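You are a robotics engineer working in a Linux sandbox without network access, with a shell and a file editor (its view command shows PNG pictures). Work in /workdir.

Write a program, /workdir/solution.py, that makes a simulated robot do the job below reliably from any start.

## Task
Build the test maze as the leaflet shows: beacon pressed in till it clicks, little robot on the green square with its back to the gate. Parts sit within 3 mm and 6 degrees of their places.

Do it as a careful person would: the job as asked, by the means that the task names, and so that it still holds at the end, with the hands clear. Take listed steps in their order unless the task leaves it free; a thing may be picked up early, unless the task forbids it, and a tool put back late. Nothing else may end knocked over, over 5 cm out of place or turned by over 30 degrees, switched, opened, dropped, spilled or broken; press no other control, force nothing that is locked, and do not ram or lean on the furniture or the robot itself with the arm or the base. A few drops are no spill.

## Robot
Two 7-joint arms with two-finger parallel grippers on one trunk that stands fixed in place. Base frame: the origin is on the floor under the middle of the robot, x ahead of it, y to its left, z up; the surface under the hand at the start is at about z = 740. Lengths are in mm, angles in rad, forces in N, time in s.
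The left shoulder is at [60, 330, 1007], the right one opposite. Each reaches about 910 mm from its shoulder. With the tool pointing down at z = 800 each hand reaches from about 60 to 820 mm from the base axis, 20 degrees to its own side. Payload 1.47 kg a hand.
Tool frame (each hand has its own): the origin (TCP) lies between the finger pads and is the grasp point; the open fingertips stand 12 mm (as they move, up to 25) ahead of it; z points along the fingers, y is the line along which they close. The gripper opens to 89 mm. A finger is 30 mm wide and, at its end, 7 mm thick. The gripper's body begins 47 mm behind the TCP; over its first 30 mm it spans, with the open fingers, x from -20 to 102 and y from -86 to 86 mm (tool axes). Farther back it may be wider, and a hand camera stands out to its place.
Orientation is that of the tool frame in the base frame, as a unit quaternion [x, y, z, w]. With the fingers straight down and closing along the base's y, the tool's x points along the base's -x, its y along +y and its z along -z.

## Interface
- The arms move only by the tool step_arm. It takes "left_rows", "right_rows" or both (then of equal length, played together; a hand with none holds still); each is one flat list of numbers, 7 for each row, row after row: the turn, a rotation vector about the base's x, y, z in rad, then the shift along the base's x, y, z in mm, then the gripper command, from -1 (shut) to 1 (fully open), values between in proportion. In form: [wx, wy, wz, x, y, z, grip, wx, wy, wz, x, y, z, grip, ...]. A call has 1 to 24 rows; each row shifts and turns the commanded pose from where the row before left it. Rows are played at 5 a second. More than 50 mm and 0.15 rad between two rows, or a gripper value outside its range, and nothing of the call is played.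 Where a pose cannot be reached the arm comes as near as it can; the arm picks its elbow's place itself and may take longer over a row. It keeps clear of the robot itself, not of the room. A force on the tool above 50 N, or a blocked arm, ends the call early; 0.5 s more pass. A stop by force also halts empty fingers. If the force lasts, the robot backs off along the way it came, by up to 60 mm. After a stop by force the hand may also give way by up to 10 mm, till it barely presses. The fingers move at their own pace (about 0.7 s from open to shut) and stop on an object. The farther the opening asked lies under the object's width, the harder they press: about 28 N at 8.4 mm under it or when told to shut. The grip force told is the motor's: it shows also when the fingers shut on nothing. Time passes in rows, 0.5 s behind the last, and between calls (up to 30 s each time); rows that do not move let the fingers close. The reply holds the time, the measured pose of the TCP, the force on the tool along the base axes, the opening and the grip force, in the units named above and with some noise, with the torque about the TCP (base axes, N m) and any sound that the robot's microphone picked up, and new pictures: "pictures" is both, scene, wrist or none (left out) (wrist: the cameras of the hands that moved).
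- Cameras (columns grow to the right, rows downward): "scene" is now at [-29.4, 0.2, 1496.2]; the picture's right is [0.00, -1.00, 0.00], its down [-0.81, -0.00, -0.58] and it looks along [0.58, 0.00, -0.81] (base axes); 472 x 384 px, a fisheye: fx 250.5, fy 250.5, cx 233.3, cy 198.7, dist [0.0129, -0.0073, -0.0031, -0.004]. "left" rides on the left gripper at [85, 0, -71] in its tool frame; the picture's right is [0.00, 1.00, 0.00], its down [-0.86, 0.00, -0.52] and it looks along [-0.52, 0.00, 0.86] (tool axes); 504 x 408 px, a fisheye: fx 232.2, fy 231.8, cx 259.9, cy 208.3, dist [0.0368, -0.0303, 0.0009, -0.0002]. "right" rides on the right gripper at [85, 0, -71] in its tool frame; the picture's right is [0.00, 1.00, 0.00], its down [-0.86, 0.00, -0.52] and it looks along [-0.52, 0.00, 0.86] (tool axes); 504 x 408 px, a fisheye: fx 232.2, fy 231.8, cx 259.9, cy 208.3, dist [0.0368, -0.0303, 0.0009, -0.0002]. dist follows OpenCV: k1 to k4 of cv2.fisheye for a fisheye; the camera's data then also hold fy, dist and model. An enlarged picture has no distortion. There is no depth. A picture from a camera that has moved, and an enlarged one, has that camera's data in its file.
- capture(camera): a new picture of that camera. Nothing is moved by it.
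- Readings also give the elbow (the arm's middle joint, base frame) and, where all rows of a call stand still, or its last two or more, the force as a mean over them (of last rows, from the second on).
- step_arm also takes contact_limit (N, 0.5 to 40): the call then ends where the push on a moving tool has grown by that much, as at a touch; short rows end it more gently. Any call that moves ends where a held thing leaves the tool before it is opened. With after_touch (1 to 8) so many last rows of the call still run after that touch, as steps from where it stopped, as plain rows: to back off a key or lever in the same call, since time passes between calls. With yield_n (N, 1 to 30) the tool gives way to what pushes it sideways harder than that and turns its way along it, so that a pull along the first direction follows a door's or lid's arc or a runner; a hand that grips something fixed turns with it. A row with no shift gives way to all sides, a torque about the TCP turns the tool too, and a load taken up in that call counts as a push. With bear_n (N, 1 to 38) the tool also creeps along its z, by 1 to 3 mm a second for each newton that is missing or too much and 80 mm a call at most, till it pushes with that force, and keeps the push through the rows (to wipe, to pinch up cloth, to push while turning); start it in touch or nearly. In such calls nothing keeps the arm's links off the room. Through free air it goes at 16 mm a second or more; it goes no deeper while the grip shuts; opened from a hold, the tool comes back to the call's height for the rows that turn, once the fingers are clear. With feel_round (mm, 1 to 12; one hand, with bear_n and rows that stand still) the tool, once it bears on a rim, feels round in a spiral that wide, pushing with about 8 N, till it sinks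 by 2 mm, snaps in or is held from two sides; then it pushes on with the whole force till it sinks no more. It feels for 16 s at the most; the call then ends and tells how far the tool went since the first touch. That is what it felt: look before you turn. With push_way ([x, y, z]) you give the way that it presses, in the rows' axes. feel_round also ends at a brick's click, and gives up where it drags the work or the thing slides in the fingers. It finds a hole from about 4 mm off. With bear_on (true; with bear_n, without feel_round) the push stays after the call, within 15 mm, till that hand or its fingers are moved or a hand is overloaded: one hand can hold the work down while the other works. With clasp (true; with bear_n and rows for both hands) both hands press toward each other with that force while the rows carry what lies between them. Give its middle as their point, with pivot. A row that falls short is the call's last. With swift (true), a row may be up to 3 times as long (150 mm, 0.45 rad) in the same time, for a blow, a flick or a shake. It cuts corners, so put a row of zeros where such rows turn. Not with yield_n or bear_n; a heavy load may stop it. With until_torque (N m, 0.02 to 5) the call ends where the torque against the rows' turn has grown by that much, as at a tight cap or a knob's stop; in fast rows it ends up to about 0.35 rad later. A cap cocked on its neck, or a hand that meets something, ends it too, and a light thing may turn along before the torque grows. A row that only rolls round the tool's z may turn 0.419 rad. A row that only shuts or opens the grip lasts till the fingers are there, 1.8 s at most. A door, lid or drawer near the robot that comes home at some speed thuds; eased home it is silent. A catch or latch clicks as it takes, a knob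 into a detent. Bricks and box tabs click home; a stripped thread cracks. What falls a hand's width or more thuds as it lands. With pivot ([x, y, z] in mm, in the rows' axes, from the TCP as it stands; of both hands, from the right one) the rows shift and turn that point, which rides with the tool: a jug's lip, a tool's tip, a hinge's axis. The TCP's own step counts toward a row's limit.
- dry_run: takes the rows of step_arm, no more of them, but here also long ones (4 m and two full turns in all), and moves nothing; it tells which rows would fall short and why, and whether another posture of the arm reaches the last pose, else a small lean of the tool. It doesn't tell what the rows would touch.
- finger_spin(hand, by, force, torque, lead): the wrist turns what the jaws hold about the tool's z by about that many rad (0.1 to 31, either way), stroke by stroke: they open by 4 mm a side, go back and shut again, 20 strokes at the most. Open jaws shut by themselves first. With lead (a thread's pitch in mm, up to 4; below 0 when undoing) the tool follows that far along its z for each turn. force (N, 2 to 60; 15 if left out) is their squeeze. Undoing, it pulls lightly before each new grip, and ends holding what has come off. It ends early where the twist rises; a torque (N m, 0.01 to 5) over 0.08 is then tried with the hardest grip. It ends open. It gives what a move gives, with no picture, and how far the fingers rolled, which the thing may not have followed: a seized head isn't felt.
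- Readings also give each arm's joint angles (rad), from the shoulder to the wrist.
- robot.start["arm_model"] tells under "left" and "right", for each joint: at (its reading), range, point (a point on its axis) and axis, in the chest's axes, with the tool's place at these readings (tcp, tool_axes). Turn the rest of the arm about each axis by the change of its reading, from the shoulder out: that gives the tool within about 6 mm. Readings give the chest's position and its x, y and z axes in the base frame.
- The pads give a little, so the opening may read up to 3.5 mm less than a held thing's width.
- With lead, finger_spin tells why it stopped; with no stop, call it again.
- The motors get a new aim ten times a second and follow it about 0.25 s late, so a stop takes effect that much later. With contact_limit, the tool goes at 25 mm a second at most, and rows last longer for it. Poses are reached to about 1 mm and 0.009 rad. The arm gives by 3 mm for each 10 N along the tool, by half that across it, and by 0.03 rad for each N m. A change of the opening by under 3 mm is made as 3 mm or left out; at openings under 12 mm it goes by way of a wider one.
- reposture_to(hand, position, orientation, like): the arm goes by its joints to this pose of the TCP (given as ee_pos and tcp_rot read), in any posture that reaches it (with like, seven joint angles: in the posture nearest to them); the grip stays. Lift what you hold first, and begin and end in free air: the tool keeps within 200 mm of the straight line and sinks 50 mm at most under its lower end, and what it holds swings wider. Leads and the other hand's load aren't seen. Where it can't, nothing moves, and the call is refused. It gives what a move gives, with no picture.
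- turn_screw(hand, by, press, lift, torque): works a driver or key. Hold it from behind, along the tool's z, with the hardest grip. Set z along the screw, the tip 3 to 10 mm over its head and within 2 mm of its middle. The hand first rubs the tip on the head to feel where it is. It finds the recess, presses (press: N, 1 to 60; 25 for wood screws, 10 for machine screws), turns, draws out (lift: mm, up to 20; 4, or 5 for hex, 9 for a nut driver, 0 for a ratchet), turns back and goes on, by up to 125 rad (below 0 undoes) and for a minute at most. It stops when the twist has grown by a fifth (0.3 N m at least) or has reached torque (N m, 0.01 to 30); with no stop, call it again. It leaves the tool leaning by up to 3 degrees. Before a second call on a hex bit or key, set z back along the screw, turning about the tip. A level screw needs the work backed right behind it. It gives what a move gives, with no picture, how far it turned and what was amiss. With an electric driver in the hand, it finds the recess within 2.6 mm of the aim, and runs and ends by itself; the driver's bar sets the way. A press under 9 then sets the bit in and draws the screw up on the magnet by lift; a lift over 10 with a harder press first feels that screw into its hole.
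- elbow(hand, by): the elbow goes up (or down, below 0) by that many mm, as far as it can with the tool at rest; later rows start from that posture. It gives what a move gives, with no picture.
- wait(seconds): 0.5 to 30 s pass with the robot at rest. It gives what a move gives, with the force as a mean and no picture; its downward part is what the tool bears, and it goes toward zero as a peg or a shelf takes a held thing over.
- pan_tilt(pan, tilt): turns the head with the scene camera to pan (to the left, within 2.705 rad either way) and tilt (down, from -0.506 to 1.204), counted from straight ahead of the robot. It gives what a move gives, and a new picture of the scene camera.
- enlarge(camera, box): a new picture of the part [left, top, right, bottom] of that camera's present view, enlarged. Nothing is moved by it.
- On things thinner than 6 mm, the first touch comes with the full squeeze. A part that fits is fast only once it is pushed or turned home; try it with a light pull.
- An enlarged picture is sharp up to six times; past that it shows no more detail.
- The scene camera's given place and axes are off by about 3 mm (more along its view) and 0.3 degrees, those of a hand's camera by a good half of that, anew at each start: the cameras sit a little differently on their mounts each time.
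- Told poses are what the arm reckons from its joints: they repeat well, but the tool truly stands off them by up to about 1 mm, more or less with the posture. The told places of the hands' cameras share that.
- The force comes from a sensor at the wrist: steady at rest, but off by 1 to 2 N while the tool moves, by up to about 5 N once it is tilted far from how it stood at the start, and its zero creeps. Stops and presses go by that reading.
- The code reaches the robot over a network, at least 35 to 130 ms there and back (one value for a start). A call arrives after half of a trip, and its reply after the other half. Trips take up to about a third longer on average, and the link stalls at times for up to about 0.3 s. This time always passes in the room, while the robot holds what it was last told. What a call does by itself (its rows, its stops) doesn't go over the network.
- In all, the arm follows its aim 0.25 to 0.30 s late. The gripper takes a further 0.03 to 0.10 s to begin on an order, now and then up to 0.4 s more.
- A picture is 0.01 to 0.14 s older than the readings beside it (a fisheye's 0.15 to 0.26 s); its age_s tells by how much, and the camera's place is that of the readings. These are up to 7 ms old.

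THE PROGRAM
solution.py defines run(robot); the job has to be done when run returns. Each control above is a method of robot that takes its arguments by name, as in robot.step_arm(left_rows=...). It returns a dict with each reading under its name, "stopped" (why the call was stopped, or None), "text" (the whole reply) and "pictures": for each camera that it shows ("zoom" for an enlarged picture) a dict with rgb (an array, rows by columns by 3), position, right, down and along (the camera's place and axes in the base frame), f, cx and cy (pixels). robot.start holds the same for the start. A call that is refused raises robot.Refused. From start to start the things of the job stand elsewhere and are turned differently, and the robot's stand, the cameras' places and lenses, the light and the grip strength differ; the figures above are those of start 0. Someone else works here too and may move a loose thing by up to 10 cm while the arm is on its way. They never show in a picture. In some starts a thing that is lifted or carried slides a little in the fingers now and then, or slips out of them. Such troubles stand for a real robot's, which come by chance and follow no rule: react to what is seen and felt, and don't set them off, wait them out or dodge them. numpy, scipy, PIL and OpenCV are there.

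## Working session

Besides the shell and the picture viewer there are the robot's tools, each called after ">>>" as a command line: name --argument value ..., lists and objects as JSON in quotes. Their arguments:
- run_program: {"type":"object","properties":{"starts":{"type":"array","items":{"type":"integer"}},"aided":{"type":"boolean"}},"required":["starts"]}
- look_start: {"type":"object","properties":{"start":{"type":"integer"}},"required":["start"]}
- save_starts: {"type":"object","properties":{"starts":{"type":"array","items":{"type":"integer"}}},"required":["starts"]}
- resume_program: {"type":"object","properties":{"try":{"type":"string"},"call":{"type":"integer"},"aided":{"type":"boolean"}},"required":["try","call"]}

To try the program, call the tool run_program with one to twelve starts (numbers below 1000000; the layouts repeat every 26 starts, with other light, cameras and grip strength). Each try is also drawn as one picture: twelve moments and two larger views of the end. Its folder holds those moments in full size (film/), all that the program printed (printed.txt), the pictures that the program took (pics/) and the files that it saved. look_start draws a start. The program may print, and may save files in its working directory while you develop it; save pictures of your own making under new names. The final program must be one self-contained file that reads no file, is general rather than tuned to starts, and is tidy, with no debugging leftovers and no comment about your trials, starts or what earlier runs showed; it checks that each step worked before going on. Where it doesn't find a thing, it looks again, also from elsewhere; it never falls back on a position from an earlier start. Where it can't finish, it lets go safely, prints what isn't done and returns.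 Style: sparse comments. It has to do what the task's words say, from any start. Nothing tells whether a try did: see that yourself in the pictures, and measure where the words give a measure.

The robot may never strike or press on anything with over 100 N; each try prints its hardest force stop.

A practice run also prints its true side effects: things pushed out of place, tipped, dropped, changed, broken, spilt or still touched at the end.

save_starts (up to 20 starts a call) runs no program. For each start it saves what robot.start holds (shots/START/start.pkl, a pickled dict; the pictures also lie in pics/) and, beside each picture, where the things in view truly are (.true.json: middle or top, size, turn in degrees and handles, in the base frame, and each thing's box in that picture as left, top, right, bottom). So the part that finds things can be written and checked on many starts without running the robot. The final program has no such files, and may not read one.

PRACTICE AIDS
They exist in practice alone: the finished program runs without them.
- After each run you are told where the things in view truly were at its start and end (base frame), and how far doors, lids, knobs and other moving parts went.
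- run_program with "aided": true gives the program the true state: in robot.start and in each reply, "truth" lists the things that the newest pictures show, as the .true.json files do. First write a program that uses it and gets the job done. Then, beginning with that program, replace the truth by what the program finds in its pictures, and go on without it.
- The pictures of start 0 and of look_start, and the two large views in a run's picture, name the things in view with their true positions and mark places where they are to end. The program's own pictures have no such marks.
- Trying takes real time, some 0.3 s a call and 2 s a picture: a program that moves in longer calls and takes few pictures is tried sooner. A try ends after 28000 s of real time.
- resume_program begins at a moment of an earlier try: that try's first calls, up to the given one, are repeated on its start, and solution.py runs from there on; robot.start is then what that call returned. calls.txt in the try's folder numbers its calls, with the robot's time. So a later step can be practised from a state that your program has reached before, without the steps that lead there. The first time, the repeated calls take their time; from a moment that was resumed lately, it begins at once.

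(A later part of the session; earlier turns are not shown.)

```bash
cd /workdir; cat src/50_rig.py src/60_plan.py
```

```text
# ---------------------------------------------------------------- the robot

def camera_pose(picture):
    axes = np.array([picture['right'], picture['down'], picture['along']], float).T
    return frame(picture['position'], Rotation.from_matrix(axes).as_matrix())


def finger_outline(width):
    """The edges of the open fingers that the hand's camera sees against the background."""
    tip, half = fingertip(width), width / 2 + 0.45
    extents = [(span(15), (s * half, s * (half + 7.3)), (tip - PAD_LENGTH, tip)) for s in (-1, 1)]
    shape = Shape([block(*extent, DARK) for extent in extents], extents, spacing=1.0)
    x, y, z = shape.edges[:, 0], abs(shape.edges[:, 1]) - half, shape.edges[:, 2] - tip
    inner = (y < 0.1) & (((x < -14.9) & (abs(z + 18) < 15)) | ((z > -0.1) & (abs(x) < 11)))
    shape.edges = shape.edges[inner | ((y > 7.2) & (x > 14.9) & (abs(z + 8) < 5))]
    return shape


class Rig:
    """The robot's latest readings, its cameras and its plain motions."""

    def __init__(self, robot):
        self.robot, self.now = robot, dict(robot.start)
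        self.arms = {hand: Arm(hand, robot.start) for hand in HANDS}
        self.lenses = dict(robot.start['pictures'])
        self.mounts = {hand: inverse(self.tool(hand)) @ camera_pose(self.lenses[hand]) for hand in HANDS}
        self.gains = {camera: np.ones(3, np.float32) for camera in self.lenses}
        self.openings = {hand: self.width(hand) for hand in HANDS}
        self.aims = {hand: self.tool(hand) for hand in HANDS}
        self.clicks = 0

    def call(self, control, **arguments):
        reply = getattr(self.robot, control)(**arguments)
        self.now.update(reply)
        self.clicks += any(sound in str(reply.get('heard')) for sound in ('snap', 'click'))
        return reply

    def tool(self, hand):
        return frame(self.now[hand + '_ee_pos'], Rotation.from_quat(self.now[hand + '_tcp_rot']).as_matrix())

    def joints(self, hand):
        return np.array(self.now[hand + '_joint angles'], float)

    def width(self, hand):
        return float(self.now[hand + '_width'])

    def force(self, hand):
        return np.array(self.now[hand + '_wrist_force'], float)

    def aim_head(self, pan, tilt):
        self.lenses['scene'] = self.call('pan_tilt', pan=pan, tilt=tilt)['pictures']['scene']

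    def camera(self, name):
        return self.tool(name) @ self.mounts[name] if name in HANDS else camera_pose(self.lenses[name])

    def look(self, camera, points):
        """An enlarged picture that holds as many of the points as the camera can see."""
        lens = self.lenses[camera]
        rays = unit(apply(inverse(self.camera(camera)), points))
        middle = unit(rays.mean(0))
        aside = rays - np.outer(rays @ middle, middle)
        rays = middle + unit(aside) * np.tan(np.minimum(np.arccos((rays @ middle).clip(-1, 1)), 0.7))[:, None]
        p = np.clip(rays[:, :2] / np.maximum(rays[:, 2:], 0.01), (-1.8, -1.1), (1.8, 1.1))
        angle = np.arctan(norm(p))
        uv = unit(p) * (angle * np.polyval([*lens['dist'][::-1], 1], angle ** 2) * lens['f'])[:, None]
        uv += (lens['cx'], lens['cy'])
        size = np.array(lens['rgb'].shape[1::-1])
        low = np.clip(uv.min(0) - 3, 0, size - 40)
        high = np.clip(uv.max(0) + 3, low + 40, size)
        picture = self.call('enlarge', camera=camera, box=[int(v) for v in (*low, *high)])['pictures']['zoom']
        view = View(picture['rgb'] * (self.gains[camera] / np.float32(255)),
                    self.camera(camera), picture['f'], (picture['cx'], picture['cy']))
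        view.hand = [Hand(self.tool(camera), self.width(camera))] if camera in HANDS else []
        return view

    def calibrate(self, hand):
        """Finds where a hand's camera truly sits, from the open fingers. Says whether they showed well."""
        tool, shape = self.tool(hand), finger_outline(self.width(hand))
        views = [self.look(hand, apply(tool, s.points + 5 * unit(s.points - s.points.mean(0)))) for s in shape.solids]
        for view in views:
            view.image, view.hand = np.sqrt(view.image), []
        matcher = Matcher(views, tool[:3, 3], 200, 0.5).choose(shape, 200, tool)
        camera = self.camera(hand)
        tries = np.array([matcher.climb(shape, tool, (2, 2, 4, 0, 0, 0), 7, 400, camera[:3, :3]) for _ in range(3)])
        seen, share = refine(shape, tries[matcher.rate(tries)[0].argmax()], views, [], tool,
                             (2, 2, 4, 0.17, 0.17, 0.17), camera[:3, :3], camera[:3, 3], reach=1.0)
        if share > 0.75:
            self.mounts[hand] = inverse(seen) @ camera
        return share > 0.75

    def rows(self, hand, moves):
        grip = np.clip(2 * self.openings[hand] / FULL_OPEN - 1, -1, 1)
        return {hand + '_rows': np.c_[moves, np.full(len(moves), grip)].ravel().tolist()}

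    def play(self, hand, moves, **options):
        """Plays rows of turn and shift, and keeps track of the commanded pose. Gives why it was stopped, if it was."""
        # Rows count in tenths of a millimetre.
        moves = np.c_[moves[:, :3], np.diff(np.cumsum(moves[:, 3:], 0).round(1), axis=0, prepend=0)]
        for some in np.split(moves, range(24, len(moves), 24)):
            stopped = self.call('step_arm', **self.rows(hand, some), **options)['stopped']
            aim, tool = self.aims[hand], self.tool(hand)
            for move in some:
                aim = nudged(aim, np.roll(move, 3), aim[:3, 3])
            lost = stopped or 'bear_n' in options or apart(aim, tool) > (45 if 'contact_limit' in options else 4)
            self.aims[hand] = tool if lost else aim
            if lost:
                return stopped
        return None

    def rest(self, hand, rows=1, **options):
        return self.play(hand, np.zeros((rows, 6)), **options)

    def glide(self, hand, *poses, pace=40.0, **options):
        """Moves straight from pose to pose, by at most `pace` mm a row, with a short rest at each."""
        moves = []
        for start, end in zip((self.aims[hand], *poses), poses):
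            move = np.hstack(difference(end, start)[::-1])
            count = int(max(1, np.ceil(norm(move[3:]) / pace), np.ceil(norm(move[:3]) / np.clip(pace / 150, 0.04, 0.12))))
            moves += [move / count] * count + [np.zeros(6)]
        return self.play(hand, np.array(moves), **options)

    def shift(self, hand, vector, **options):
        return self.glide(hand, shifted(self.aims[hand], vector), **options)

    def ease(self, hand):
        """Takes off what push is left after a touch."""
        if apart(self.aims[hand], self.tool(hand)) > 1.5:
            self.glide(hand, self.tool(hand), pace=4)

    def can_trace(self, hand, poses):
        moves = np.hstack(difference(poses[1:], poses[:-1])[::-1])
        return 'every row is in reach' in self.robot.dry_run(**self.rows(hand, moves))['text']

    def trace(self, hand, poses, pace):
        """Moves a hand through poses, easing in and out."""
        poses = np.vstack([self.aims[hand][None], poses[1:]])
        shifts, twists = difference(poses[1:], poses[:-1])
        marks = np.r_[0, np.cumsum(np.maximum(norm(shifts) / pace, norm(twists) / 0.11) + 1e-6)]
        paces = np.r_[0.3, 0.7, np.ones(int(marks[-1])), 0.7, 0.3]
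        places = np.interp(np.r_[0, np.cumsum(paces)] / paces.sum() * marks[-1], marks, np.arange(len(marks)))
        legs = np.minimum(places.astype(int), len(shifts) - 1)
        shares = (places - legs)[:, None]
        poses = frame(poses[legs, :3, 3] + shares * shifts[legs], rotation(shares * twists[legs]) @ poses[legs, :3, :3])
        poses = np.vstack([poses, poses[-1:]])
        return self.play(hand, np.hstack(difference(poses[1:], poses[:-1])[::-1]))

    def grip(self, hand, opening):
        self.openings[hand] = min(opening, FULL_OPEN)
        self.rest(hand, 3)

    def open(self, hand):
        if self.width(hand) < FULL_OPEN - 1.5:
            self.grip(hand, FULL_OPEN)

    def reposture(self, hand, joints):
        pose = self.arms[hand].tool(joints)
        stopped = self.call('reposture_to', hand=hand, position=pose[:3, 3].tolist(), like=joints.tolist(),
                            orientation=Rotation.from_matrix(pose[:3, :3]).as_quat().tolist())['stopped']
        self.aims[hand] = self.tool(hand) if stopped else pose
        return stopped
# ---------------------------------------------------------------- choosing grasps and places

# Where the pads can take a part: a frame whose y is the closing line, the width, the half sizes, a cost,
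# and the angle by which the part swings round as the fingers shut.
Face = collections.namedtuple('Face', 'frame width halves cost swing', defaults=(0, 0))
WALL_FACES = [Face(frame((0, 0, 18)), 10, (33, 18)), Face(frame((0, 0, 18)) @ turn(X, 90), 36, (33, 5), 0.3),
              Face(frame((0, 0, 19)) @ turn(Z, 90), 74, (2, 16), 0.8)]
WALL_FACES += [Face(frame((0, 0, 18)), 10, (8, 18), abs(a) / 10, a) for a in (-50, -35, -20, 20, 35, 50)]
FACES = {
    'post': [Face(frame((0, 0, 18)) @ turn(Z, a), 16, (8, 18)) for a in (0, 90)]
    + [Face(frame((0, 0, 13)) @ turn(X, 90), 46, (3.5, 3.5), 1.5)],
    'wall': WALL_FACES,
    'gate': WALL_FACES,
    'beacon': [Face(frame((0, 0, 23.5)) @ turn(Z, a), 24, (1, 23)) for a in range(0, 180, 30)]
    + [Face(frame((0, 0, 26.2)) @ turn(X, 90), 72, (2, 2), 3)],
    'robot': [Face(frame((-6.7, 0, 37)), 24, (14, 14)), Face(frame((-6.7, 0, 31)) @ turn(Z, 90), 30, (11, 20), 0.2)],
}
LYING = {'post': [turn(Y, 90)], 'wall': [turn(X, 90), turn(X, -90)], 'gate': [turn(X, 90), turn(X, -90)],
         'beacon': [turn(Y, 90)], 'robot': []}
STANDING = {kind: [np.eye(4)] * (kind != 'beacon') for kind in PARTS}
TRUNK = Thing('trunk', np.eye(4), plain_shape(((-200, 110), span(200), (0, 1560)), PLAIN, 500))
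GOOD_MOVE, EXTRA_MOVE, CLEAR_HEIGHT = 7.0, 3.0, 105.0
# How far each finger may stand off a part, what that costs, and the least room that it must leave.
OPEN_GAPS = ((8, 0, 1), (5, 0.4, 1), (3, 1.5, 1))
WIDE_GAPS = ((36, 0, 1),)
RELEASE_GAPS = ((5, 0, 1), (3, 0.3, 1), (1.3, 0.8, 0))


class Batch:
    """Arrays of equal length that are filtered together."""

    def __init__(self, **arrays):
        self.__dict__.update(arrays)

    def __getitem__(self, index):
        return Batch(**{name: array[index] for name, array in vars(self).items()})

    def __len__(self):
        return len(self.cost)

    def feasible(self):
        return self[np.isfinite(self.cost)]

    def thinned(self, count):
        """A sample that favours the cheap ones."""
        return self[np.argsort(self.cost - 3 * np.log(RNG.random(len(self))) * RNG.random(len(self)))[:count]]

    def best_of(self, groups):
        order = np.argsort(self.cost)
        return self[order[np.sort(np.unique(groups[order], return_index=True)[1])]]

    @staticmethod
    def joined(batches):
        return Batch(**{name: np.concatenate([getattr(b, name) for b in batches]) for name in vars(batches[0])})


def unless(fine, cost):
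    return np.where(fine, cost, np.inf)


def way_up(tools):
    """The steepest direction in the plane of the pads."""
    return unit(Z - tools[..., 2:3, 1] * tools[..., :3, 1])


def face_grasps(kind, pose, index):
    """Tool poses that take a part by one pair of faces, with a cost for how weakly they hold it."""
    local, width, halves, penalty, _ = FACES[kind][index]
    face = pose @ local
    grid = combinations(*(np.linspace(-h, h, max(2, round(h / 1.3) + 1)) for h in halves))
    heights = (2, 3.5, 5.5, 8, 11, 14, 18, 22, 26, 30, 35, 40, 46)
    batches = []
    for sign, tilt in itertools.product((1, -1), range(-50, 76, 5)):
        up = way_up(face)
        across = np.cross(up, sign * face[:3, 1])
        R = np.array([across, sign * face[:3, 1], -up]).T @ spin(1, np.radians(tilt))
        points = grid @ face[:3, [0, 2]].T
        low = ((apply(pose, SHAPES[kind].corners) - face[:3, 3]) @ up).min() + 15 * abs(R[:, 0] @ up)
        reach = np.ceil((abs(points @ across).max() + 8) / 4) * 4
        tips = combinations(np.arange(-reach, reach + 1, 4), heights) @ [across, up] + low * up
        x, z = ((points @ R[:, k]) - (tips @ R[:, k])[:, None] for k in (0, 2))
        depth = np.minimum(15 - abs(x), np.minimum(-z, 34 + z))
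        keep = depth.max(1) > 3.5
        tips, depth = tips[keep], depth[keep]
        shares = (depth > 0) / (depth > 0).sum(1, keepdims=True)
        middles = shares @ points
        spread = np.sqrt(np.maximum(shares @ (points ** 2).sum(1) - (middles ** 2).sum(1), 0))
        cost = (penalty + 1.5 * ramp(depth.max(1), 13, 3) ** 2 + 2 * ramp(spread, 9, 2) ** 2 + 0.04 * norm(middles)
                + 0.5 * (tilt / 60) ** 2 + 3 * face[2, 1] ** 2)
        batches.append(Batch(tool=frame(face[:3, 3] + tips - fingertip(width) * R[:, 2], R), cost=cost,
                             width=np.full(len(cost), width), family=np.full(len(cost), 1000 * index + 200 * sign + tilt)))
    return Batch.joined(batches)


class Trouble(Exception):
    """A step didn't work; the job goes on from what can be seen."""


class Move:
    """One hand takes a part with a grasp (the tool's pose in the part's frame) and sets it down at a target."""

    def __init__(self, kind, hand, pick, target, cost):
        self.kind, self.hand, self.target, self.cost, self.goal = kind, hand, target, cost, None
        self.grasp, self.width, self.swing = pick.grasp, pick.width, pick.swing

    def tool_at(self, pose):
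        return pose @ turn(Z, self.swing) @ self.grasp


class Planner:
    def __init__(self, arms, scene, parked):
        self.arms, self.scene = arms, scene
        self.idle, self.taken = {}, []
        for hand, other in zip(HANDS, HANDS[::-1]):
            centres, radii = arms[other].spheres(parked[other])
            extents = [[span(0.8 * r, c) for c in centre] for centre, r in zip(centres, radii)]
            extents.append([span(h, c) for c, h in zip(arms[other].tool(parked[other])[:3, 3] + 70 * Z, (95, 105, 95))])
            self.idle[hand] = Thing('arm', np.eye(4), Shape([block(*extents[0], PLAIN)], extents, 100))

    def arm_clearance(self, hand, joints, others):
        centres, radii = self.arms[hand].spheres(joints)
        gaps = np.minimum(distance(centres, others + [TRUNK, self.idle[hand]]), centres[..., 2] - self.scene.table)
        return (gaps - radii).min(-1)

    def reach(self, hand, tools, others, lift=CLEAR_HEIGHT):
        """A posture for each tool pose from which the hand can rise, and its cost."""
        if not len(tools):
            return np.zeros((0, 7)), np.zeros(0)
        joints, cost = self.arms[hand].postures(tools)
        gaps = self.arm_clearance(hand, joints, others)
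        cost = unless(gaps > 5, 0.6 * cost + 2 * ramp(gaps, 35, 5) ** 2)
        fine = np.isfinite(cost)
        if lift and fine.any():
            cost[fine] += unless(self.arms[hand].follow(joints[fine], shifted(tools[fine], lift * way_up(tools[fine])), 3)[1], 0)
        return joints, cost

    def table_cost(self, tools, width):
        boxes, halves = hand_boxes(width)
        gaps = bottoms(tools[:, None] @ boxes, halves) - self.scene.table
        pads, body = gaps[:, :4].min(1), gaps[:, 4:].min(1)
        return unless((pads > 1) & (body > 3), 0.3 * ramp(pads, 5, 1) + 2 * ramp(body, 12, 3) ** 2)

    def room(self, tools, width, others, gaps):
        """For each tool pose the best gap to leave beside the part, and the cost of the room there and above."""
        best, cost, todo = np.zeros(len(tools)), np.full(len(tools), np.inf), np.arange(len(tools))
        for gap, penalty, least in gaps:
            todo = todo[cost[todo] > penalty]
            boxes, halves = hand_boxes(width, gap)
            free = clearance(tools[todo, None] @ boxes, halves, others, 8.0, 110 * way_up(tools[todo]))
            trial = unless(free > least, penalty + 5 * ramp(free, 8, 0) ** 2)
            better = trial < cost[todo]
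            best[todo[better]], cost[todo[better]] = gap, trial[better]
            todo = todo[free > gaps[-1][0] - gap - 1]
        return best, cost

    def picks(self, part, others, askew=False):
        """The grasps that can take a part where it is, each with its cost for either hand. Square ones if there are any."""
        kind, batches = part.kind, []
        askew_too = askew and abs(part.pose[2, 2]) > 0.95
        usable = [(i, face) for i, face in enumerate(FACES[kind])
                  if abs((part.pose @ face.frame)[2, 1]) < 0.75 and (askew_too or not face.swing)]
        for index, face in usable:
            pose, width = part.pose @ turn(Z, face.swing), face.width
            batch = face_grasps(kind, pose, index)
            batch.cost += self.table_cost(batch.tool, width)
            batch = batch.feasible().thinned(8000 // len(usable))
            boxes, halves = hand_boxes(width + 3)
            palm = boxes_of((span(16), span(width / 2), (-60, fingertip(width) - 42)))
            body = Thing(kind, nearest_twin(kind, pose, pose @ face.frame))
            fits = clearance(batch.tool[:, None] @ np.vstack([boxes, palm[0]]), np.vstack([halves, palm[1]]), [body], 2.0)
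            batch = batch[(fits > 1) & (not face.swing or part_clearance(kind, shifted(pose, 4 * Z)[None], others)[0] > 2)]
            batch.cost += self.room(batch.tool, width, others, WIDE_GAPS if face.swing else OPEN_GAPS)[1]
            batch.grasp, batch.swing = inverse(pose) @ batch.tool, np.full(len(batch), face.swing)
            batches.append(batch.feasible())
        picks = Batch.joined(batches)
        picks.cost += 2.5 * ramp(-picks.tool[:, 2, 0], 0.2, 0.75)
        for missed in part.misses:
            picks.cost += 3 * (norm(difference(picks.tool, missed)[1]) < 0.4) if len(picks) else 0
        picks.cost += 4 * (part_clearance(part.kind, shifted(part.pose, 6 * Z)[None], others, sweep=80 * Z) < -2.5)
        cells = np.c_[picks.family, np.round(picks.tool[:, :3, 3] / 25)]
        _, leaders, cell = np.unique(cells, axis=0, return_index=True, return_inverse=True)
        picks.ease = np.stack([self.reach(hand, picks.tool[leaders], others)[1][cell.ravel()] for hand in HANDS], 1)
        picks = picks[np.isfinite(picks.ease).any(1)]
        return picks if len(picks) or askew else self.picks(part, others, True)

    def moves(self, kind, picks, targets, others, final=False, held=False):
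        """The best move to each target that has one, cheapest first."""
        i, t = np.nonzero(targets[:, 2, :3] @ picks.grasp[:, :3, 2].T < -0.22)[::-1]
        pairs = Batch(pick=i, target=t, cost=picks.cost[i] + picks.ease[i].min(1)).thinned(60000)
        tools, widths = targets[pairs.target] @ picks.grasp[pairs.pick], picks.width[pairs.pick]
        pairs.cost += 0.5 * (np.arccos(-tools[:, 2, 2].clip(-1, 1)) / 1.05) ** 2 + 3 * tools[:, 2, 1] ** 2
        if final:
            pairs.cost += unless(widths < 31, 2 * ramp(tools[:, 2, 0], 0.3, 0.9))
        for width in np.unique(widths):
            pairs.cost[widths == width] += self.table_cost(tools[widths == width], width)
        pairs = pairs.feasible().thinned(5000)
        tools, widths = targets[pairs.target] @ picks.grasp[pairs.pick], picks.width[pairs.pick]
        for width in np.unique(widths):
            pairs.cost[widths == width] += self.room(tools[widths == width], width, others, RELEASE_GAPS)[1]
        pairs = pairs.feasible()
        pairs = pairs.best_of(picks.family[pairs.pick] * len(targets) + pairs.target)[:1200]
        options = []
        for k in range(len(HANDS)):
            option = pairs[np.isfinite(picks.ease[pairs.pick, k])]
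            if not held:
                option.cost += self.reach(HANDS[k], picks.tool[option.pick], others)[1] - picks.ease[option.pick].min(1)
            option.cost += self.reach(HANDS[k], targets[option.target] @ picks.grasp[option.pick], others)[1]
            option.hand = np.full(len(option), k)
            options.append(option.feasible())
        best = Batch.joined(options)
        best = best.best_of(best.target)
        return [Move(kind, HANDS[k], picks[i], targets[t], cost)
                for k, i, t, cost in zip(best.hand, best.pick, best.target, best.cost)]

    def spots(self, kind, rests, others):
        """Resting poses in open places on the table."""
        grid = combinations(np.arange(350, 720, 25), np.arange(-450, 451, 25), [self.scene.table + 8])
        free = distance(grid, others)
        cost = unless(free > 48, 3 * ramp(free, 120, 48) ** 2 + norm((grid[:, :2] - (420, 0)) * (1, 0.6)) / 200)
        for spot in self.taken:
            cost[norm(grid - spot) < 90] = np.inf
        chosen = []
        while np.isfinite(cost).any() and len(chosen) < 6:
            chosen.append(grid[cost.argmin()])
            cost[norm(grid - chosen[-1]) < 130] = np.inf
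        poses = [frame(spot) @ turn(Z, yaw) @ rest @ frame(-SHAPES[kind].middle)
                 for spot in chosen for rest in rests for yaw in np.arange(0, 360, 30) + RNG.uniform(0, 30)]
        return np.array([shifted(pose, (self.scene.table - lowest(kind, pose)) * Z) for pose in poses]).reshape(-1, 4, 4)

    def set_asides(self, kind, picks, others, rests):
        return self.moves(kind, picks, self.spots(kind, rests, others), others)

    def unloading(self, load, pose, others):
        """A move that sets a held part down in the open: at rest if it can, else as it hangs."""
        picks = Batch(grasp=load.grasp[None], width=np.array([load.width]), family=np.zeros(1, int), cost=np.zeros(1),
                      swing=np.zeros(1), ease=unless(np.array([HANDS]) == load.hand, 0))
        for rests in (STANDING[load.kind] + LYING[load.kind], [frame(R=pose[:3, :3])]):
            for move in self.moves(load.kind, picks, self.spots(load.kind, rests, others), others, held=True):
                return move
        raise Trouble(f'there is no place for the {load.kind}')

    def route(self, part, place, others, stops=2):
        """The cheapest series of moves found that brings a part to its place, and its cost."""
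        kind, picks = part.kind, self.picks(part, others)
        targets = twins(kind, place)[::15 if kind == 'beacon' else 1]
        best = self.moves(kind, picks, targets, others, final=True)[:1]
        cost = best[0].cost if best else np.inf
        for rests, further in ((STANDING, 0), (LYING, 0), (LYING, 1))[:3 if stops > 1 else stops]:
            if cost < GOOD_MOVE or (further and cost < 3 * GOOD_MOVE):
                break
            found = 0
            for move in self.set_asides(kind, picks, others, rests[kind])[:12]:
                if move.cost + EXTRA_MOVE + 1 > cost or found > 1:
                    break
                rest, rest_cost = self.route(Thing(kind, move.target), place, others, further)
                found += bool(rest)
                if move.cost + EXTRA_MOVE + rest_cost < cost:
                    best, cost = [move] + rest, move.cost + EXTRA_MOVE + rest_cost
        return best, cost

    def clear_level(self, loaded):
        """The height to keep above: a load goes just over the tallest part, an empty hand where it sees well."""
        tops = [apply(thing.pose, thing.shape.corners)[:, 2].max() for thing in self.scene.parts + [self.scene.board]]
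        return max(max(tops) + 20, self.scene.table + CLEAR_HEIGHT * (not loaded))

    def hover(self, hand, tool, width, load=None):
        """The posture above a tool pose, with the hand and its load clear of all that is low."""
        boxes, halves = hand_boxes(width)
        low = bottoms(tool @ boxes, halves).min()
        if load:
            low = min(low, lowest(load.kind, tool @ inverse(load.grasp)))
        up, arm = way_up(tool), self.arms[hand]
        above = shifted(tool, up * max(20, self.clear_level(load) - low) / up[2])
        joints, cost = arm.postures(np.array([tool, above]))
        followed, fine = arm.follow(joints[:1], above[None])
        if not np.isfinite(cost[0]) or not (fine[0] or np.isfinite(cost[1])):
            raise Trouble('a pose is out of reach')
        return followed[0] if fine[0] else joints[1]

    def tracks(self, hand, start, end, final, body, others):
        """Low, short series of tool poses from one posture toward another, after which the hand can go on to `final`."""
        arm, shares = self.arms[hand], np.linspace(0, 1, 24)[:, None]
        curved = arm.tool(start + shares * (end - start))
        shift, twist = difference(curved[-1], curved[0])
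        line = curved[0, :3, 3] + shares * shift
        for tools in (frame(line, rotation(shares * twist) @ curved[0, :3, :3]), frame(line, curved[:, :3, :3]), curved):
            low = bottoms(tools[:, None] @ body[0], body[1]).min(1)
            tools[:, 2, 3] += np.linspace(low[0], low[-1], len(low)) - low
            joints, fine = [start], clearance(tools[:, None] @ body[0], body[1], others + [TRUNK, self.idle[hand]]).min() > 6
            for tool in [*tools[1:], final] if fine else []:
                (posture,), (reached,) = arm.follow(joints[-1][None], tool[None], 3)
                joints.append(posture)
                fine &= reached
            if fine and self.arm_clearance(hand, np.array(joints), others).min() > 3:
                yield tools

    def passable(self, hand, starts, ends, body, others):
        """The room round the arm and a body in the tool's frame along straight joint motions; the tool's track."""
        shares = np.linspace(0, 1, 25)[:, None]
        joints = starts[:, None] * (1 - shares) + ends[:, None] * shares
        tools = self.arms[hand].tool(joints)
        boxes = tools.reshape(-1, 1, 4, 4) @ body[0]
        gaps = np.minimum(clearance(boxes, body[1], others + [TRUNK, self.idle[hand]], 20.0),
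                          bottoms(boxes, body[1]).min(1) - self.scene.table - 60).reshape(len(starts), -1)
        gaps = np.minimum(gaps, self.arm_clearance(hand, joints, others))
        return gaps, tools[..., :3, 3]

    def path(self, hand, start, end, body, others, direct=True):
        """Postures to pass through on the way from one to another."""
        arm = self.arms[hand]
        vias = (start + end) / 2 + RNG.standard_normal((400, 7)) * RNG.uniform(0.05, 0.7, (400, 1))
        vias = vias[np.argsort(norm(vias - start) + norm(vias - end))]
        vias = np.vstack([(start + end) / 2, vias[arm.margin(vias) > 0.2]])[0 if direct else 1:]
        for some in np.split(vias, [1, 20, 80, 200]):
            legs = [self.passable(hand, np.tile(q, (len(some), 1)), some, body, others) for q in (start, end)]
            fine = np.ones(len(some), bool)
            for gaps, points in legs:
                fine &= (gaps >= np.minimum(18, gaps[:, :1] - 1 + 0.1 * norm(points - points[:, :1]))).all(1)
            if fine.any():
                via = some[fine.argmax()]
                stops = [start, end] if np.allclose(via, (start + end) / 2) else [start, via, end]
                return [q for a, b in zip(stops, stops[1:]) for q in self.pieces(arm, a, b)]
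        raise Trouble('the arm has no free way')

    def pieces(self, arm, start, end):
        """A joint motion cut up so that the tool keeps near a straight line in each piece."""
        shares = np.linspace(0, 1, 13)[:, None]
        points = arm.tool(start + shares * (end - start))[:, :3, 3]
        off = points - (points[0] + shares * (points[-1] - points[0]))
        if norm(off).max() < 130 and points[:, 2].min() > points[[0, -1], 2].min() - 30:
            return [end]
        return self.pieces(arm, start, (start + end) / 2) + self.pieces(arm, (start + end) / 2, end)
```

```bash
cd /workdir; sed -n 1,340p src/70_job.py
```

```text
# ---------------------------------------------------------------- the job

WALLS = [((0, 1), (1, 1)), ((2, 0), (2, 1)), ((2, 1), (2, 2)), ((1, 2), (2, 2)), ((1, 2), (1, 3)), ((2, 3), (2, 4))]
# How far each part goes down into the board or between its posts.
ENTRY = {'post': PEG, 'beacon': PEG, 'wall': HEIGHT, 'gate': HEIGHT, 'robot': 0.0}
# A wall's way into its grooves: shift toward the leading end, height over the posts, and that end's dip in degrees.
DIP = ((-1.5, 5.5, 4.5), (-1.5, 0.3, 4.5), (1.5, 0.3, 4.5), (1.5, -2.3, 0), (0, -5, 0))
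MOST_MOVES, MOST_SETBACKS = 120, 12


def steps_of(walls):
    """The leaflet's steps: the kind of part, and its places in the board's frame from left to right."""
    slots = sorted((slot(*link) for link in walls), key=lambda pose: -pose[1, 3])
    return [('post', [frame(node(*n)) for n in sorted(HOLES, key=lambda n: n[1])]), ('beacon', [frame(SOCKET)]),
            ('wall', slots[:3]), ('wall', slots[3:]), ('robot', [frame(START + 0.7 * X)]), ('gate', [slot(*GATEWAY)])]


def spot_of(goal):
    return round(goal[0, 3]), round(goal[1, 3])


class Job:
    def __init__(self, robot):
        self.rig, self.Refused = Rig(robot), robot.Refused
        self.parked = {hand: arm.postures(pointing_down((230, 480 * arm.side, 1120), 90 * arm.side)[None])[0][0]
                       for hand, arm in self.rig.arms.items()}
        self.steps = steps_of(WALLS)
        self.scene = self.planner = self.load = self.unsure_of = None
        self.calibrated, self.presses = set(), collections.Counter()
        self.surveyed = self.clicked = self.doubt = self.reviewed = False

    # ------------------------------------------------------------ moving

    def body(self, hand):
        """The hand and its load as boxes in the tool's frame."""
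        boxes, halves = hand_boxes(self.rig.width(hand))
        if self.load and self.load.hand == hand:
            shape = SHAPES[self.load.kind]
            return np.vstack([boxes, inverse(self.load.grasp) @ shape.boxes]), np.vstack([halves, shape.halves])
        return boxes, halves

    def travel(self, hand, joints):
        """Brings an arm to a posture through free air, with the other arm out of the way."""
        for other in HANDS:
            if other != hand:
                self.park(other)
        self.go(hand, joints)

    def park(self, hand):
        if apart(self.rig.tool(hand), self.rig.arms[hand].tool(self.parked[hand])) > 20:
            self.go(hand, self.parked[hand])

    def go(self, hand, joints):
        self.rise(hand)
        for attempt in range(4):
            try:
                start = self.rig.joints(hand)
                for posture in self.planner.path(hand, start, joints, self.body(hand), self.scene.things(), not attempt):
                    stopped = self.rig.reposture(hand, posture)
                    self.check_load()
                    if stopped:
                        raise Trouble('the arm was stopped on its way')
                return
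            except self.Refused as refusal:
                log('refused', refusal)
                self.rise(hand, extra=60 * (attempt + 1))
        raise Trouble('the arm refuses the way')

    def carry(self, tool):
        """Brings the load over a pose of the tool: low and straight if the arm can, else by its joints."""
        rig, hand = self.rig, self.load.hand
        self.rise(hand)
        end = self.planner.hover(hand, tool, self.load.width, self.load)
        for track in self.planner.tracks(hand, rig.joints(hand), end, tool, self.body(hand), self.scene.things()):
            if rig.can_trace(hand, np.vstack([track, tool[None]])):
                stopped = rig.trace(hand, track, 22)
                self.check_load()
                log('  carried', stopped, apart(track[-1], rig.tool(hand)), rig.joints(hand) - end)
                if stopped:
                    raise Trouble('the arm was stopped on its way')
                if apart(track[-1], rig.tool(hand)) < 5:
                    return
                break
            log('  dry run fails')
        log('  by joints')
        self.go(hand, end)
        rig.rest(hand, 2)
        self.check_load()

    def settle(self, hand, pose, **options):
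        """Moves straight to a pose."""
        for _ in range(3):
            stopped = self.rig.glide(hand, pose, **options)
            self.check_load()
            if stopped:
                raise Trouble('the hand met something')
            if apart(pose, self.rig.aims[hand]) < 0.2:
                return
        raise Trouble('the hand fell short')

    def push(self, hand, *poses, limit, pace):
        """Moves through poses until a touch, and eases off there. Says whether it was stopped."""
        stopped = self.rig.glide(hand, *poses, pace=pace, contact_limit=limit)
        self.check_load()
        self.rig.ease(hand)
        return bool(stopped)

    def descend(self, hand, pose, limit=8.0, pace=5.0):
        """Goes over a pose and down to it along the pads, until a touch. Gives how far it stays short."""
        rig, up = self.rig, way_up(pose)
        over = shifted(pose, up * max((rig.aims[hand] - pose)[2, 3], 0) / up[2])
        if apart(over, rig.aims[hand]) > 0.3:
            self.settle(hand, over, pace=10)
        for _ in range(3):
            before = rig.aims[hand]
            stopped = self.push(hand, pose, limit=limit, pace=pace)
            short = (rig.aims[hand] - pose)[2, 3]
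            if not stopped or short < 4 or (before - rig.aims[hand])[2, 3] < 1.5:
                break
        log('  descend', bool(stopped), (rig.tool(hand) - pose)[:3, 3])
        return short

    def bear_down(self, hand, most):
        """Pushes down, harder step by step and making up for the arm's give aside. Says whether it clicked."""
        rig = self.rig
        spot, free, clicks = rig.tool(hand), rig.force(hand), rig.clicks
        for _ in range(16):
            force = rig.force(hand) - free
            if rig.clicks > clicks or force[2] > most or (spot - rig.tool(hand))[2, 3] > 12:
                break
            aside = ((spot - rig.tool(hand))[:3, 3] + 0.4 * force) * (1, 1, 0)
            rig.shift(hand, aside - 2.5 * Z, contact_limit=20)
            log('  bear', (rig.tool(hand) - spot)[:3, 3], rig.force(hand) - free, (rig.aims[hand] - spot)[:3, 3])
        rig.ease(hand)
        self.check_load()
        return rig.clicks > clicks

    def rise(self, hand, pace=12.0, extra=0.0):
        """Lifts the hand, along its pads, until it and its load are above all that is low."""
        for _ in range(4):
            tool, (boxes, halves) = self.rig.tool(hand), self.body(hand)
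            lack, up = self.planner.clear_level(self.load) + extra - bottoms(tool @ boxes, halves).min(), way_up(tool)
            if lack < 5:
                return
            self.rig.shift(hand, up * lack / up[2], pace=pace)
            self.check_load()
        if lack > 20:
            raise Trouble('the hand could not rise')

    def check_load(self):
        if self.load and self.rig.width(self.load.hand) < self.rig.openings[self.load.hand] + 2:
            kind, self.unsure_of, self.load = self.load.kind, self.held()[0].middle, None
            raise Trouble(f'the {kind} slipped out')

    # ------------------------------------------------------------ looking

    def tiles(self, camera, xs, ys, level):
        return [self.rig.look(camera, combinations(x, y, (level - 10, level + 30)))
                for x in zip(xs, xs[1:]) for y in zip(ys, ys[1:])]

    def tiled(self, camera, xs, ys, level):
        return mosaic(self.tiles(camera, xs, ys, level), level, (xs[0], xs[-1]), (min(ys), max(ys)), 0.85)

    def overview(self):
        """The whole table from the head, with both arms aside."""
        self.rig.aim_head(RNG.uniform(-0.1, 0.1) * self.doubt, 0.8)
        view = self.tiled('scene', (270, 560, 960), np.linspace(-640, 640, 5), 750)
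        self.rig.gains['scene'] *= balance(view)
        return view

    def hold_camera(self, hand, eye):
        """Brings a hand's camera to about this place, looking down and outward."""
        options = combinations((110, 60, 0, -30, -60, -100, -150, -220), (0, -40), (0, 15, 22, 30, 38), (0, 45, 90))
        tools = turn(Y, -options[:, 2]) @ pointing_down((0, 0, 0), (90 - options[:, 3]) * self.rig.arms[hand].side)
        tools[:, :3, 3] = eye + options[:, :2] @ [X, Z] - (tools @ self.rig.mounts[hand])[:, :3, 3]
        joints, cost = self.planner.reach(hand, tools, self.scene.things(), 0)
        boxes, halves = hand_boxes(FULL_OPEN)
        cost += unless(clearance(tools[:, None] @ boxes, halves, self.scene.things(), 20.0) > 19, 0)
        if not np.isfinite(cost).any():
            raise Trouble('a view is out of reach')
        self.travel(hand, joints[(cost + abs(options) @ (1 / 100, 1 / 170, 1 / 35, 1 / 20)).argmin()])
        self.rig.grip(hand, FULL_OPEN)

    def overlook(self, hand, eye, xs):
        """One side of the table from a hand's camera."""
        self.hold_camera(hand, eye)
        if hand not in self.calibrated and self.rig.calibrate(hand):
            self.calibrated.add(hand)
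        view = self.tiled(hand, xs, self.rig.arms[hand].side * np.array((-60, 160, 380, 620)), self.scene.table + 10)
        view.mark(self.scene.fixtures + view.hand)
        self.rig.gains[hand] *= balance(view)
        view.known[:] = 0
        return view

    def find_board(self):
        for hand in HANDS:
            self.rig.reposture(hand, self.parked[hand])
        view = self.overview()
        grid = combinations(range(470, 780, 7), range(-231, 232, 7), [740 + SLAB], range(-12, 13, 3))
        board = locate('board', [view], frame(grid[:, :3]) @ turn(Z, grid[:, 3]), (3, 3, 0.1, 0.02, 0.02, 1))
        if board is None:
            raise Trouble('the board is not to be seen')
        self.scene = Scene(board)
        self.scene.find_edges(view)
        self.scene.find_fixtures([view])
        self.planner = Planner(self.rig.arms, self.scene, self.parked)
        return view

    def survey(self):
        """Finds the fixtures and all loose parts afresh, from the head and from both hands."""
        overview = None if self.scene else self.find_board()
        scene, views = self.scene, []
        x, y, _ = scene.board.pose[:3, 3]
        elsewhere = RNG.uniform(-1, 1, 3) * (50, 90, 30) * (overview is None)
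        for hand in HANDS:
            side = y / 2 + 160 * self.rig.arms[hand].side
            for eye, xs in (((x + 100, side, 440), (400, 680, 960)), ((440, side, 400), (260, 600))):
                views.append(self.overlook(hand, eye + elsewhere + scene.table * Z, xs))
        if overview is None:
            self.park(HANDS[-1])
            overview = self.overview()
        views = [overview] + views
        boards = [scene.follow_board([view], search=8) for view in views]
        sure = [board for board in boards[1::2] if board is not None]
        if not sure:
            raise Trouble('the board does not show well')
        scene.move_board(levelled(np.mean(sure, 0)))
        scene.table = scene.board.pose[2, 3] - SLAB
        for view, board in zip(views, boards):
            if board is not None:
                view.pose = scene.board.pose @ inverse(board) @ view.pose
        scene.parts = scene.placed()
        scene.find_fixtures([views[0], views[1], views[3]])
        scene.discover(views)
        self.surveyed = True
        keep('survey', views, scene)
        log('survey', scene.board.pose[:3, 3], [f.kind for f in scene.fixtures], [(str(p), round(float(lean(p.pose))), round(float(p.quality), 2)) for p in scene.loose()])

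    def inspect(self, hand, point, radius):
        view = self.rig.look(hand, around(point, radius, 40))
        keep('before', [view], self.scene, self.held(), draw=False, point=point, radius=radius)
        self.scene.update(view, point, radius, self.held())
        keep('inspect', [view], self.scene, self.held())

    def look_round(self, point):
        """Goes to see what lies round a point."""
        point = np.r_[point[:2], self.scene.table + SLAB]
        hand = HANDS[int(point[1] < 0)]
        self.hold_camera(hand, point + (0, -70 * self.rig.arms[hand].side, 270) + RNG.uniform(-40, 40, 3) * (1, 1, 0))
        for radius in (170, 80):
            self.inspect(hand, point, radius)

    def sight_board(self, views):
        board = self.scene.follow_board(views, self.held())
        if board is not None:
            self.scene.move_board(board)

    def review(self):
        """Looks over the maze from either side. A part that isn't as it was left counts as loose again."""
        scene, unseen = self.scene, self.scene.placed()
        x, y, z = scene.board.pose[:3, 3]
        for hand in HANDS:
            if unseen:
                self.hold_camera(hand, np.array([x - 150, y + 10 * self.rig.arms[hand].side, z + 270]))
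                views = self.tiles(hand, x + np.array([-140, 0, 140]), y + np.array([-180, 0, 180]), z + 10)
                self.sight_board(views)
                unseen = [part for part in unseen if not scene.seated(part, part.goal, views)]
                keep('review', views, scene)
        for part in unseen:
            part.goal = None
        self.doubt, self.reviewed = False, True

    def held(self):
        if not self.load:
            return []
        return [Thing(self.load.kind, self.rig.tool(self.load.hand) @ inverse(self.load.grasp))]

    def measure_load(self):
        """Corrects the grasp by how the part shows between the fingers. Gives the view, if it showed well."""
        move = self.load
        for _ in range(2):
            part, tool = self.held()[0], self.rig.tool(move.hand)
            view = self.rig.look(move.hand, around(part.middle, part.shape.radius + 8, part.shape.radius + 4))
            pose, share = fit_held(part, view, tool[:3, :3], self.scene.things())
            shift, twist = difference(pose, part.pose)
            log('  load', shift @ tool[:3, :3], np.degrees(twist @ tool[:3, :3]), '%.2f' % share)
            keep('load', [view], None, [Thing(part.kind, pose)], [part], self.scene)
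            if share > 0.35:
                move.grasp = inverse(pose) @ tool
                return view
            self.rig.rest(move.hand, 3)
            self.check_load()
        return None

    # ------------------------------------------------------------ taking and setting down

    def find_again(self, kind, pose):
        """The loose part of a kind that is at about this pose, if there is one."""
        for part in self.scene.loose(kind):
            off, turned = misfit(kind, part.pose, pose)
            if off < 10 and turned < 9:
                part.pose = nearest_twin(kind, part.pose, pose)
                return part
        if kind in self.scene.lacking():
            self.unsure_of = pose[:3, 3]
        return None

    def take(self, part, move):
        """Looks at a part from close by and takes it. Says whether it was where the move has it."""
        rig, hand, planned = self.rig, move.hand, part.pose
        part.misses.append(move.tool_at(planned))
        self.travel(hand, self.planner.hover(hand, move.tool_at(planned), FULL_OPEN))
        part.misses.pop()
        rig.grip(hand, FULL_OPEN)
        for radius in (120, part.shape.radius + 15):
            self.inspect(hand, part.middle, radius)
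            part = self.find_again(move.kind, planned)
            if part is None:
                return False
            log('  seen', (part.pose - planned)[:3, 3], np.degrees(difference(part.pose, planned)[1]), '%.2f' % part.quality)
            tool, others = move.tool_at(part.pose), self.scene.things(part)
            (gap,), (cost,) = self.planner.room(tool[None], move.width, others, WIDE_GAPS if move.swing else OPEN_GAPS)
            if not np.isfinite(cost + self.planner.table_cost(tool[None], move.width)[0]):
                return False
            if radius > 100:
                self.come_near(hand, tool)
        try:
            rig.grip(hand, move.width + 2 * gap)
            short = self.descend(hand, tool, 5, 4)
            if short > 3:
                raise Trouble(f'the fingers met something at the {part}')
            if short > 0.1:
                rig.shift(hand, way_up(tool))
            offset = (inverse(tool) @ rig.tool(hand))[:3, 3]
            rig.grip(hand, max(move.width - 10, 0))
            log('  grip', rig.width(hand), rig.force(hand))
            if not move.width - 4 < rig.width(hand) < move.width + 2:
                raise Trouble(f'the grasp of the {part} failed')
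        except Trouble:
            part.misses.append(tool)
```

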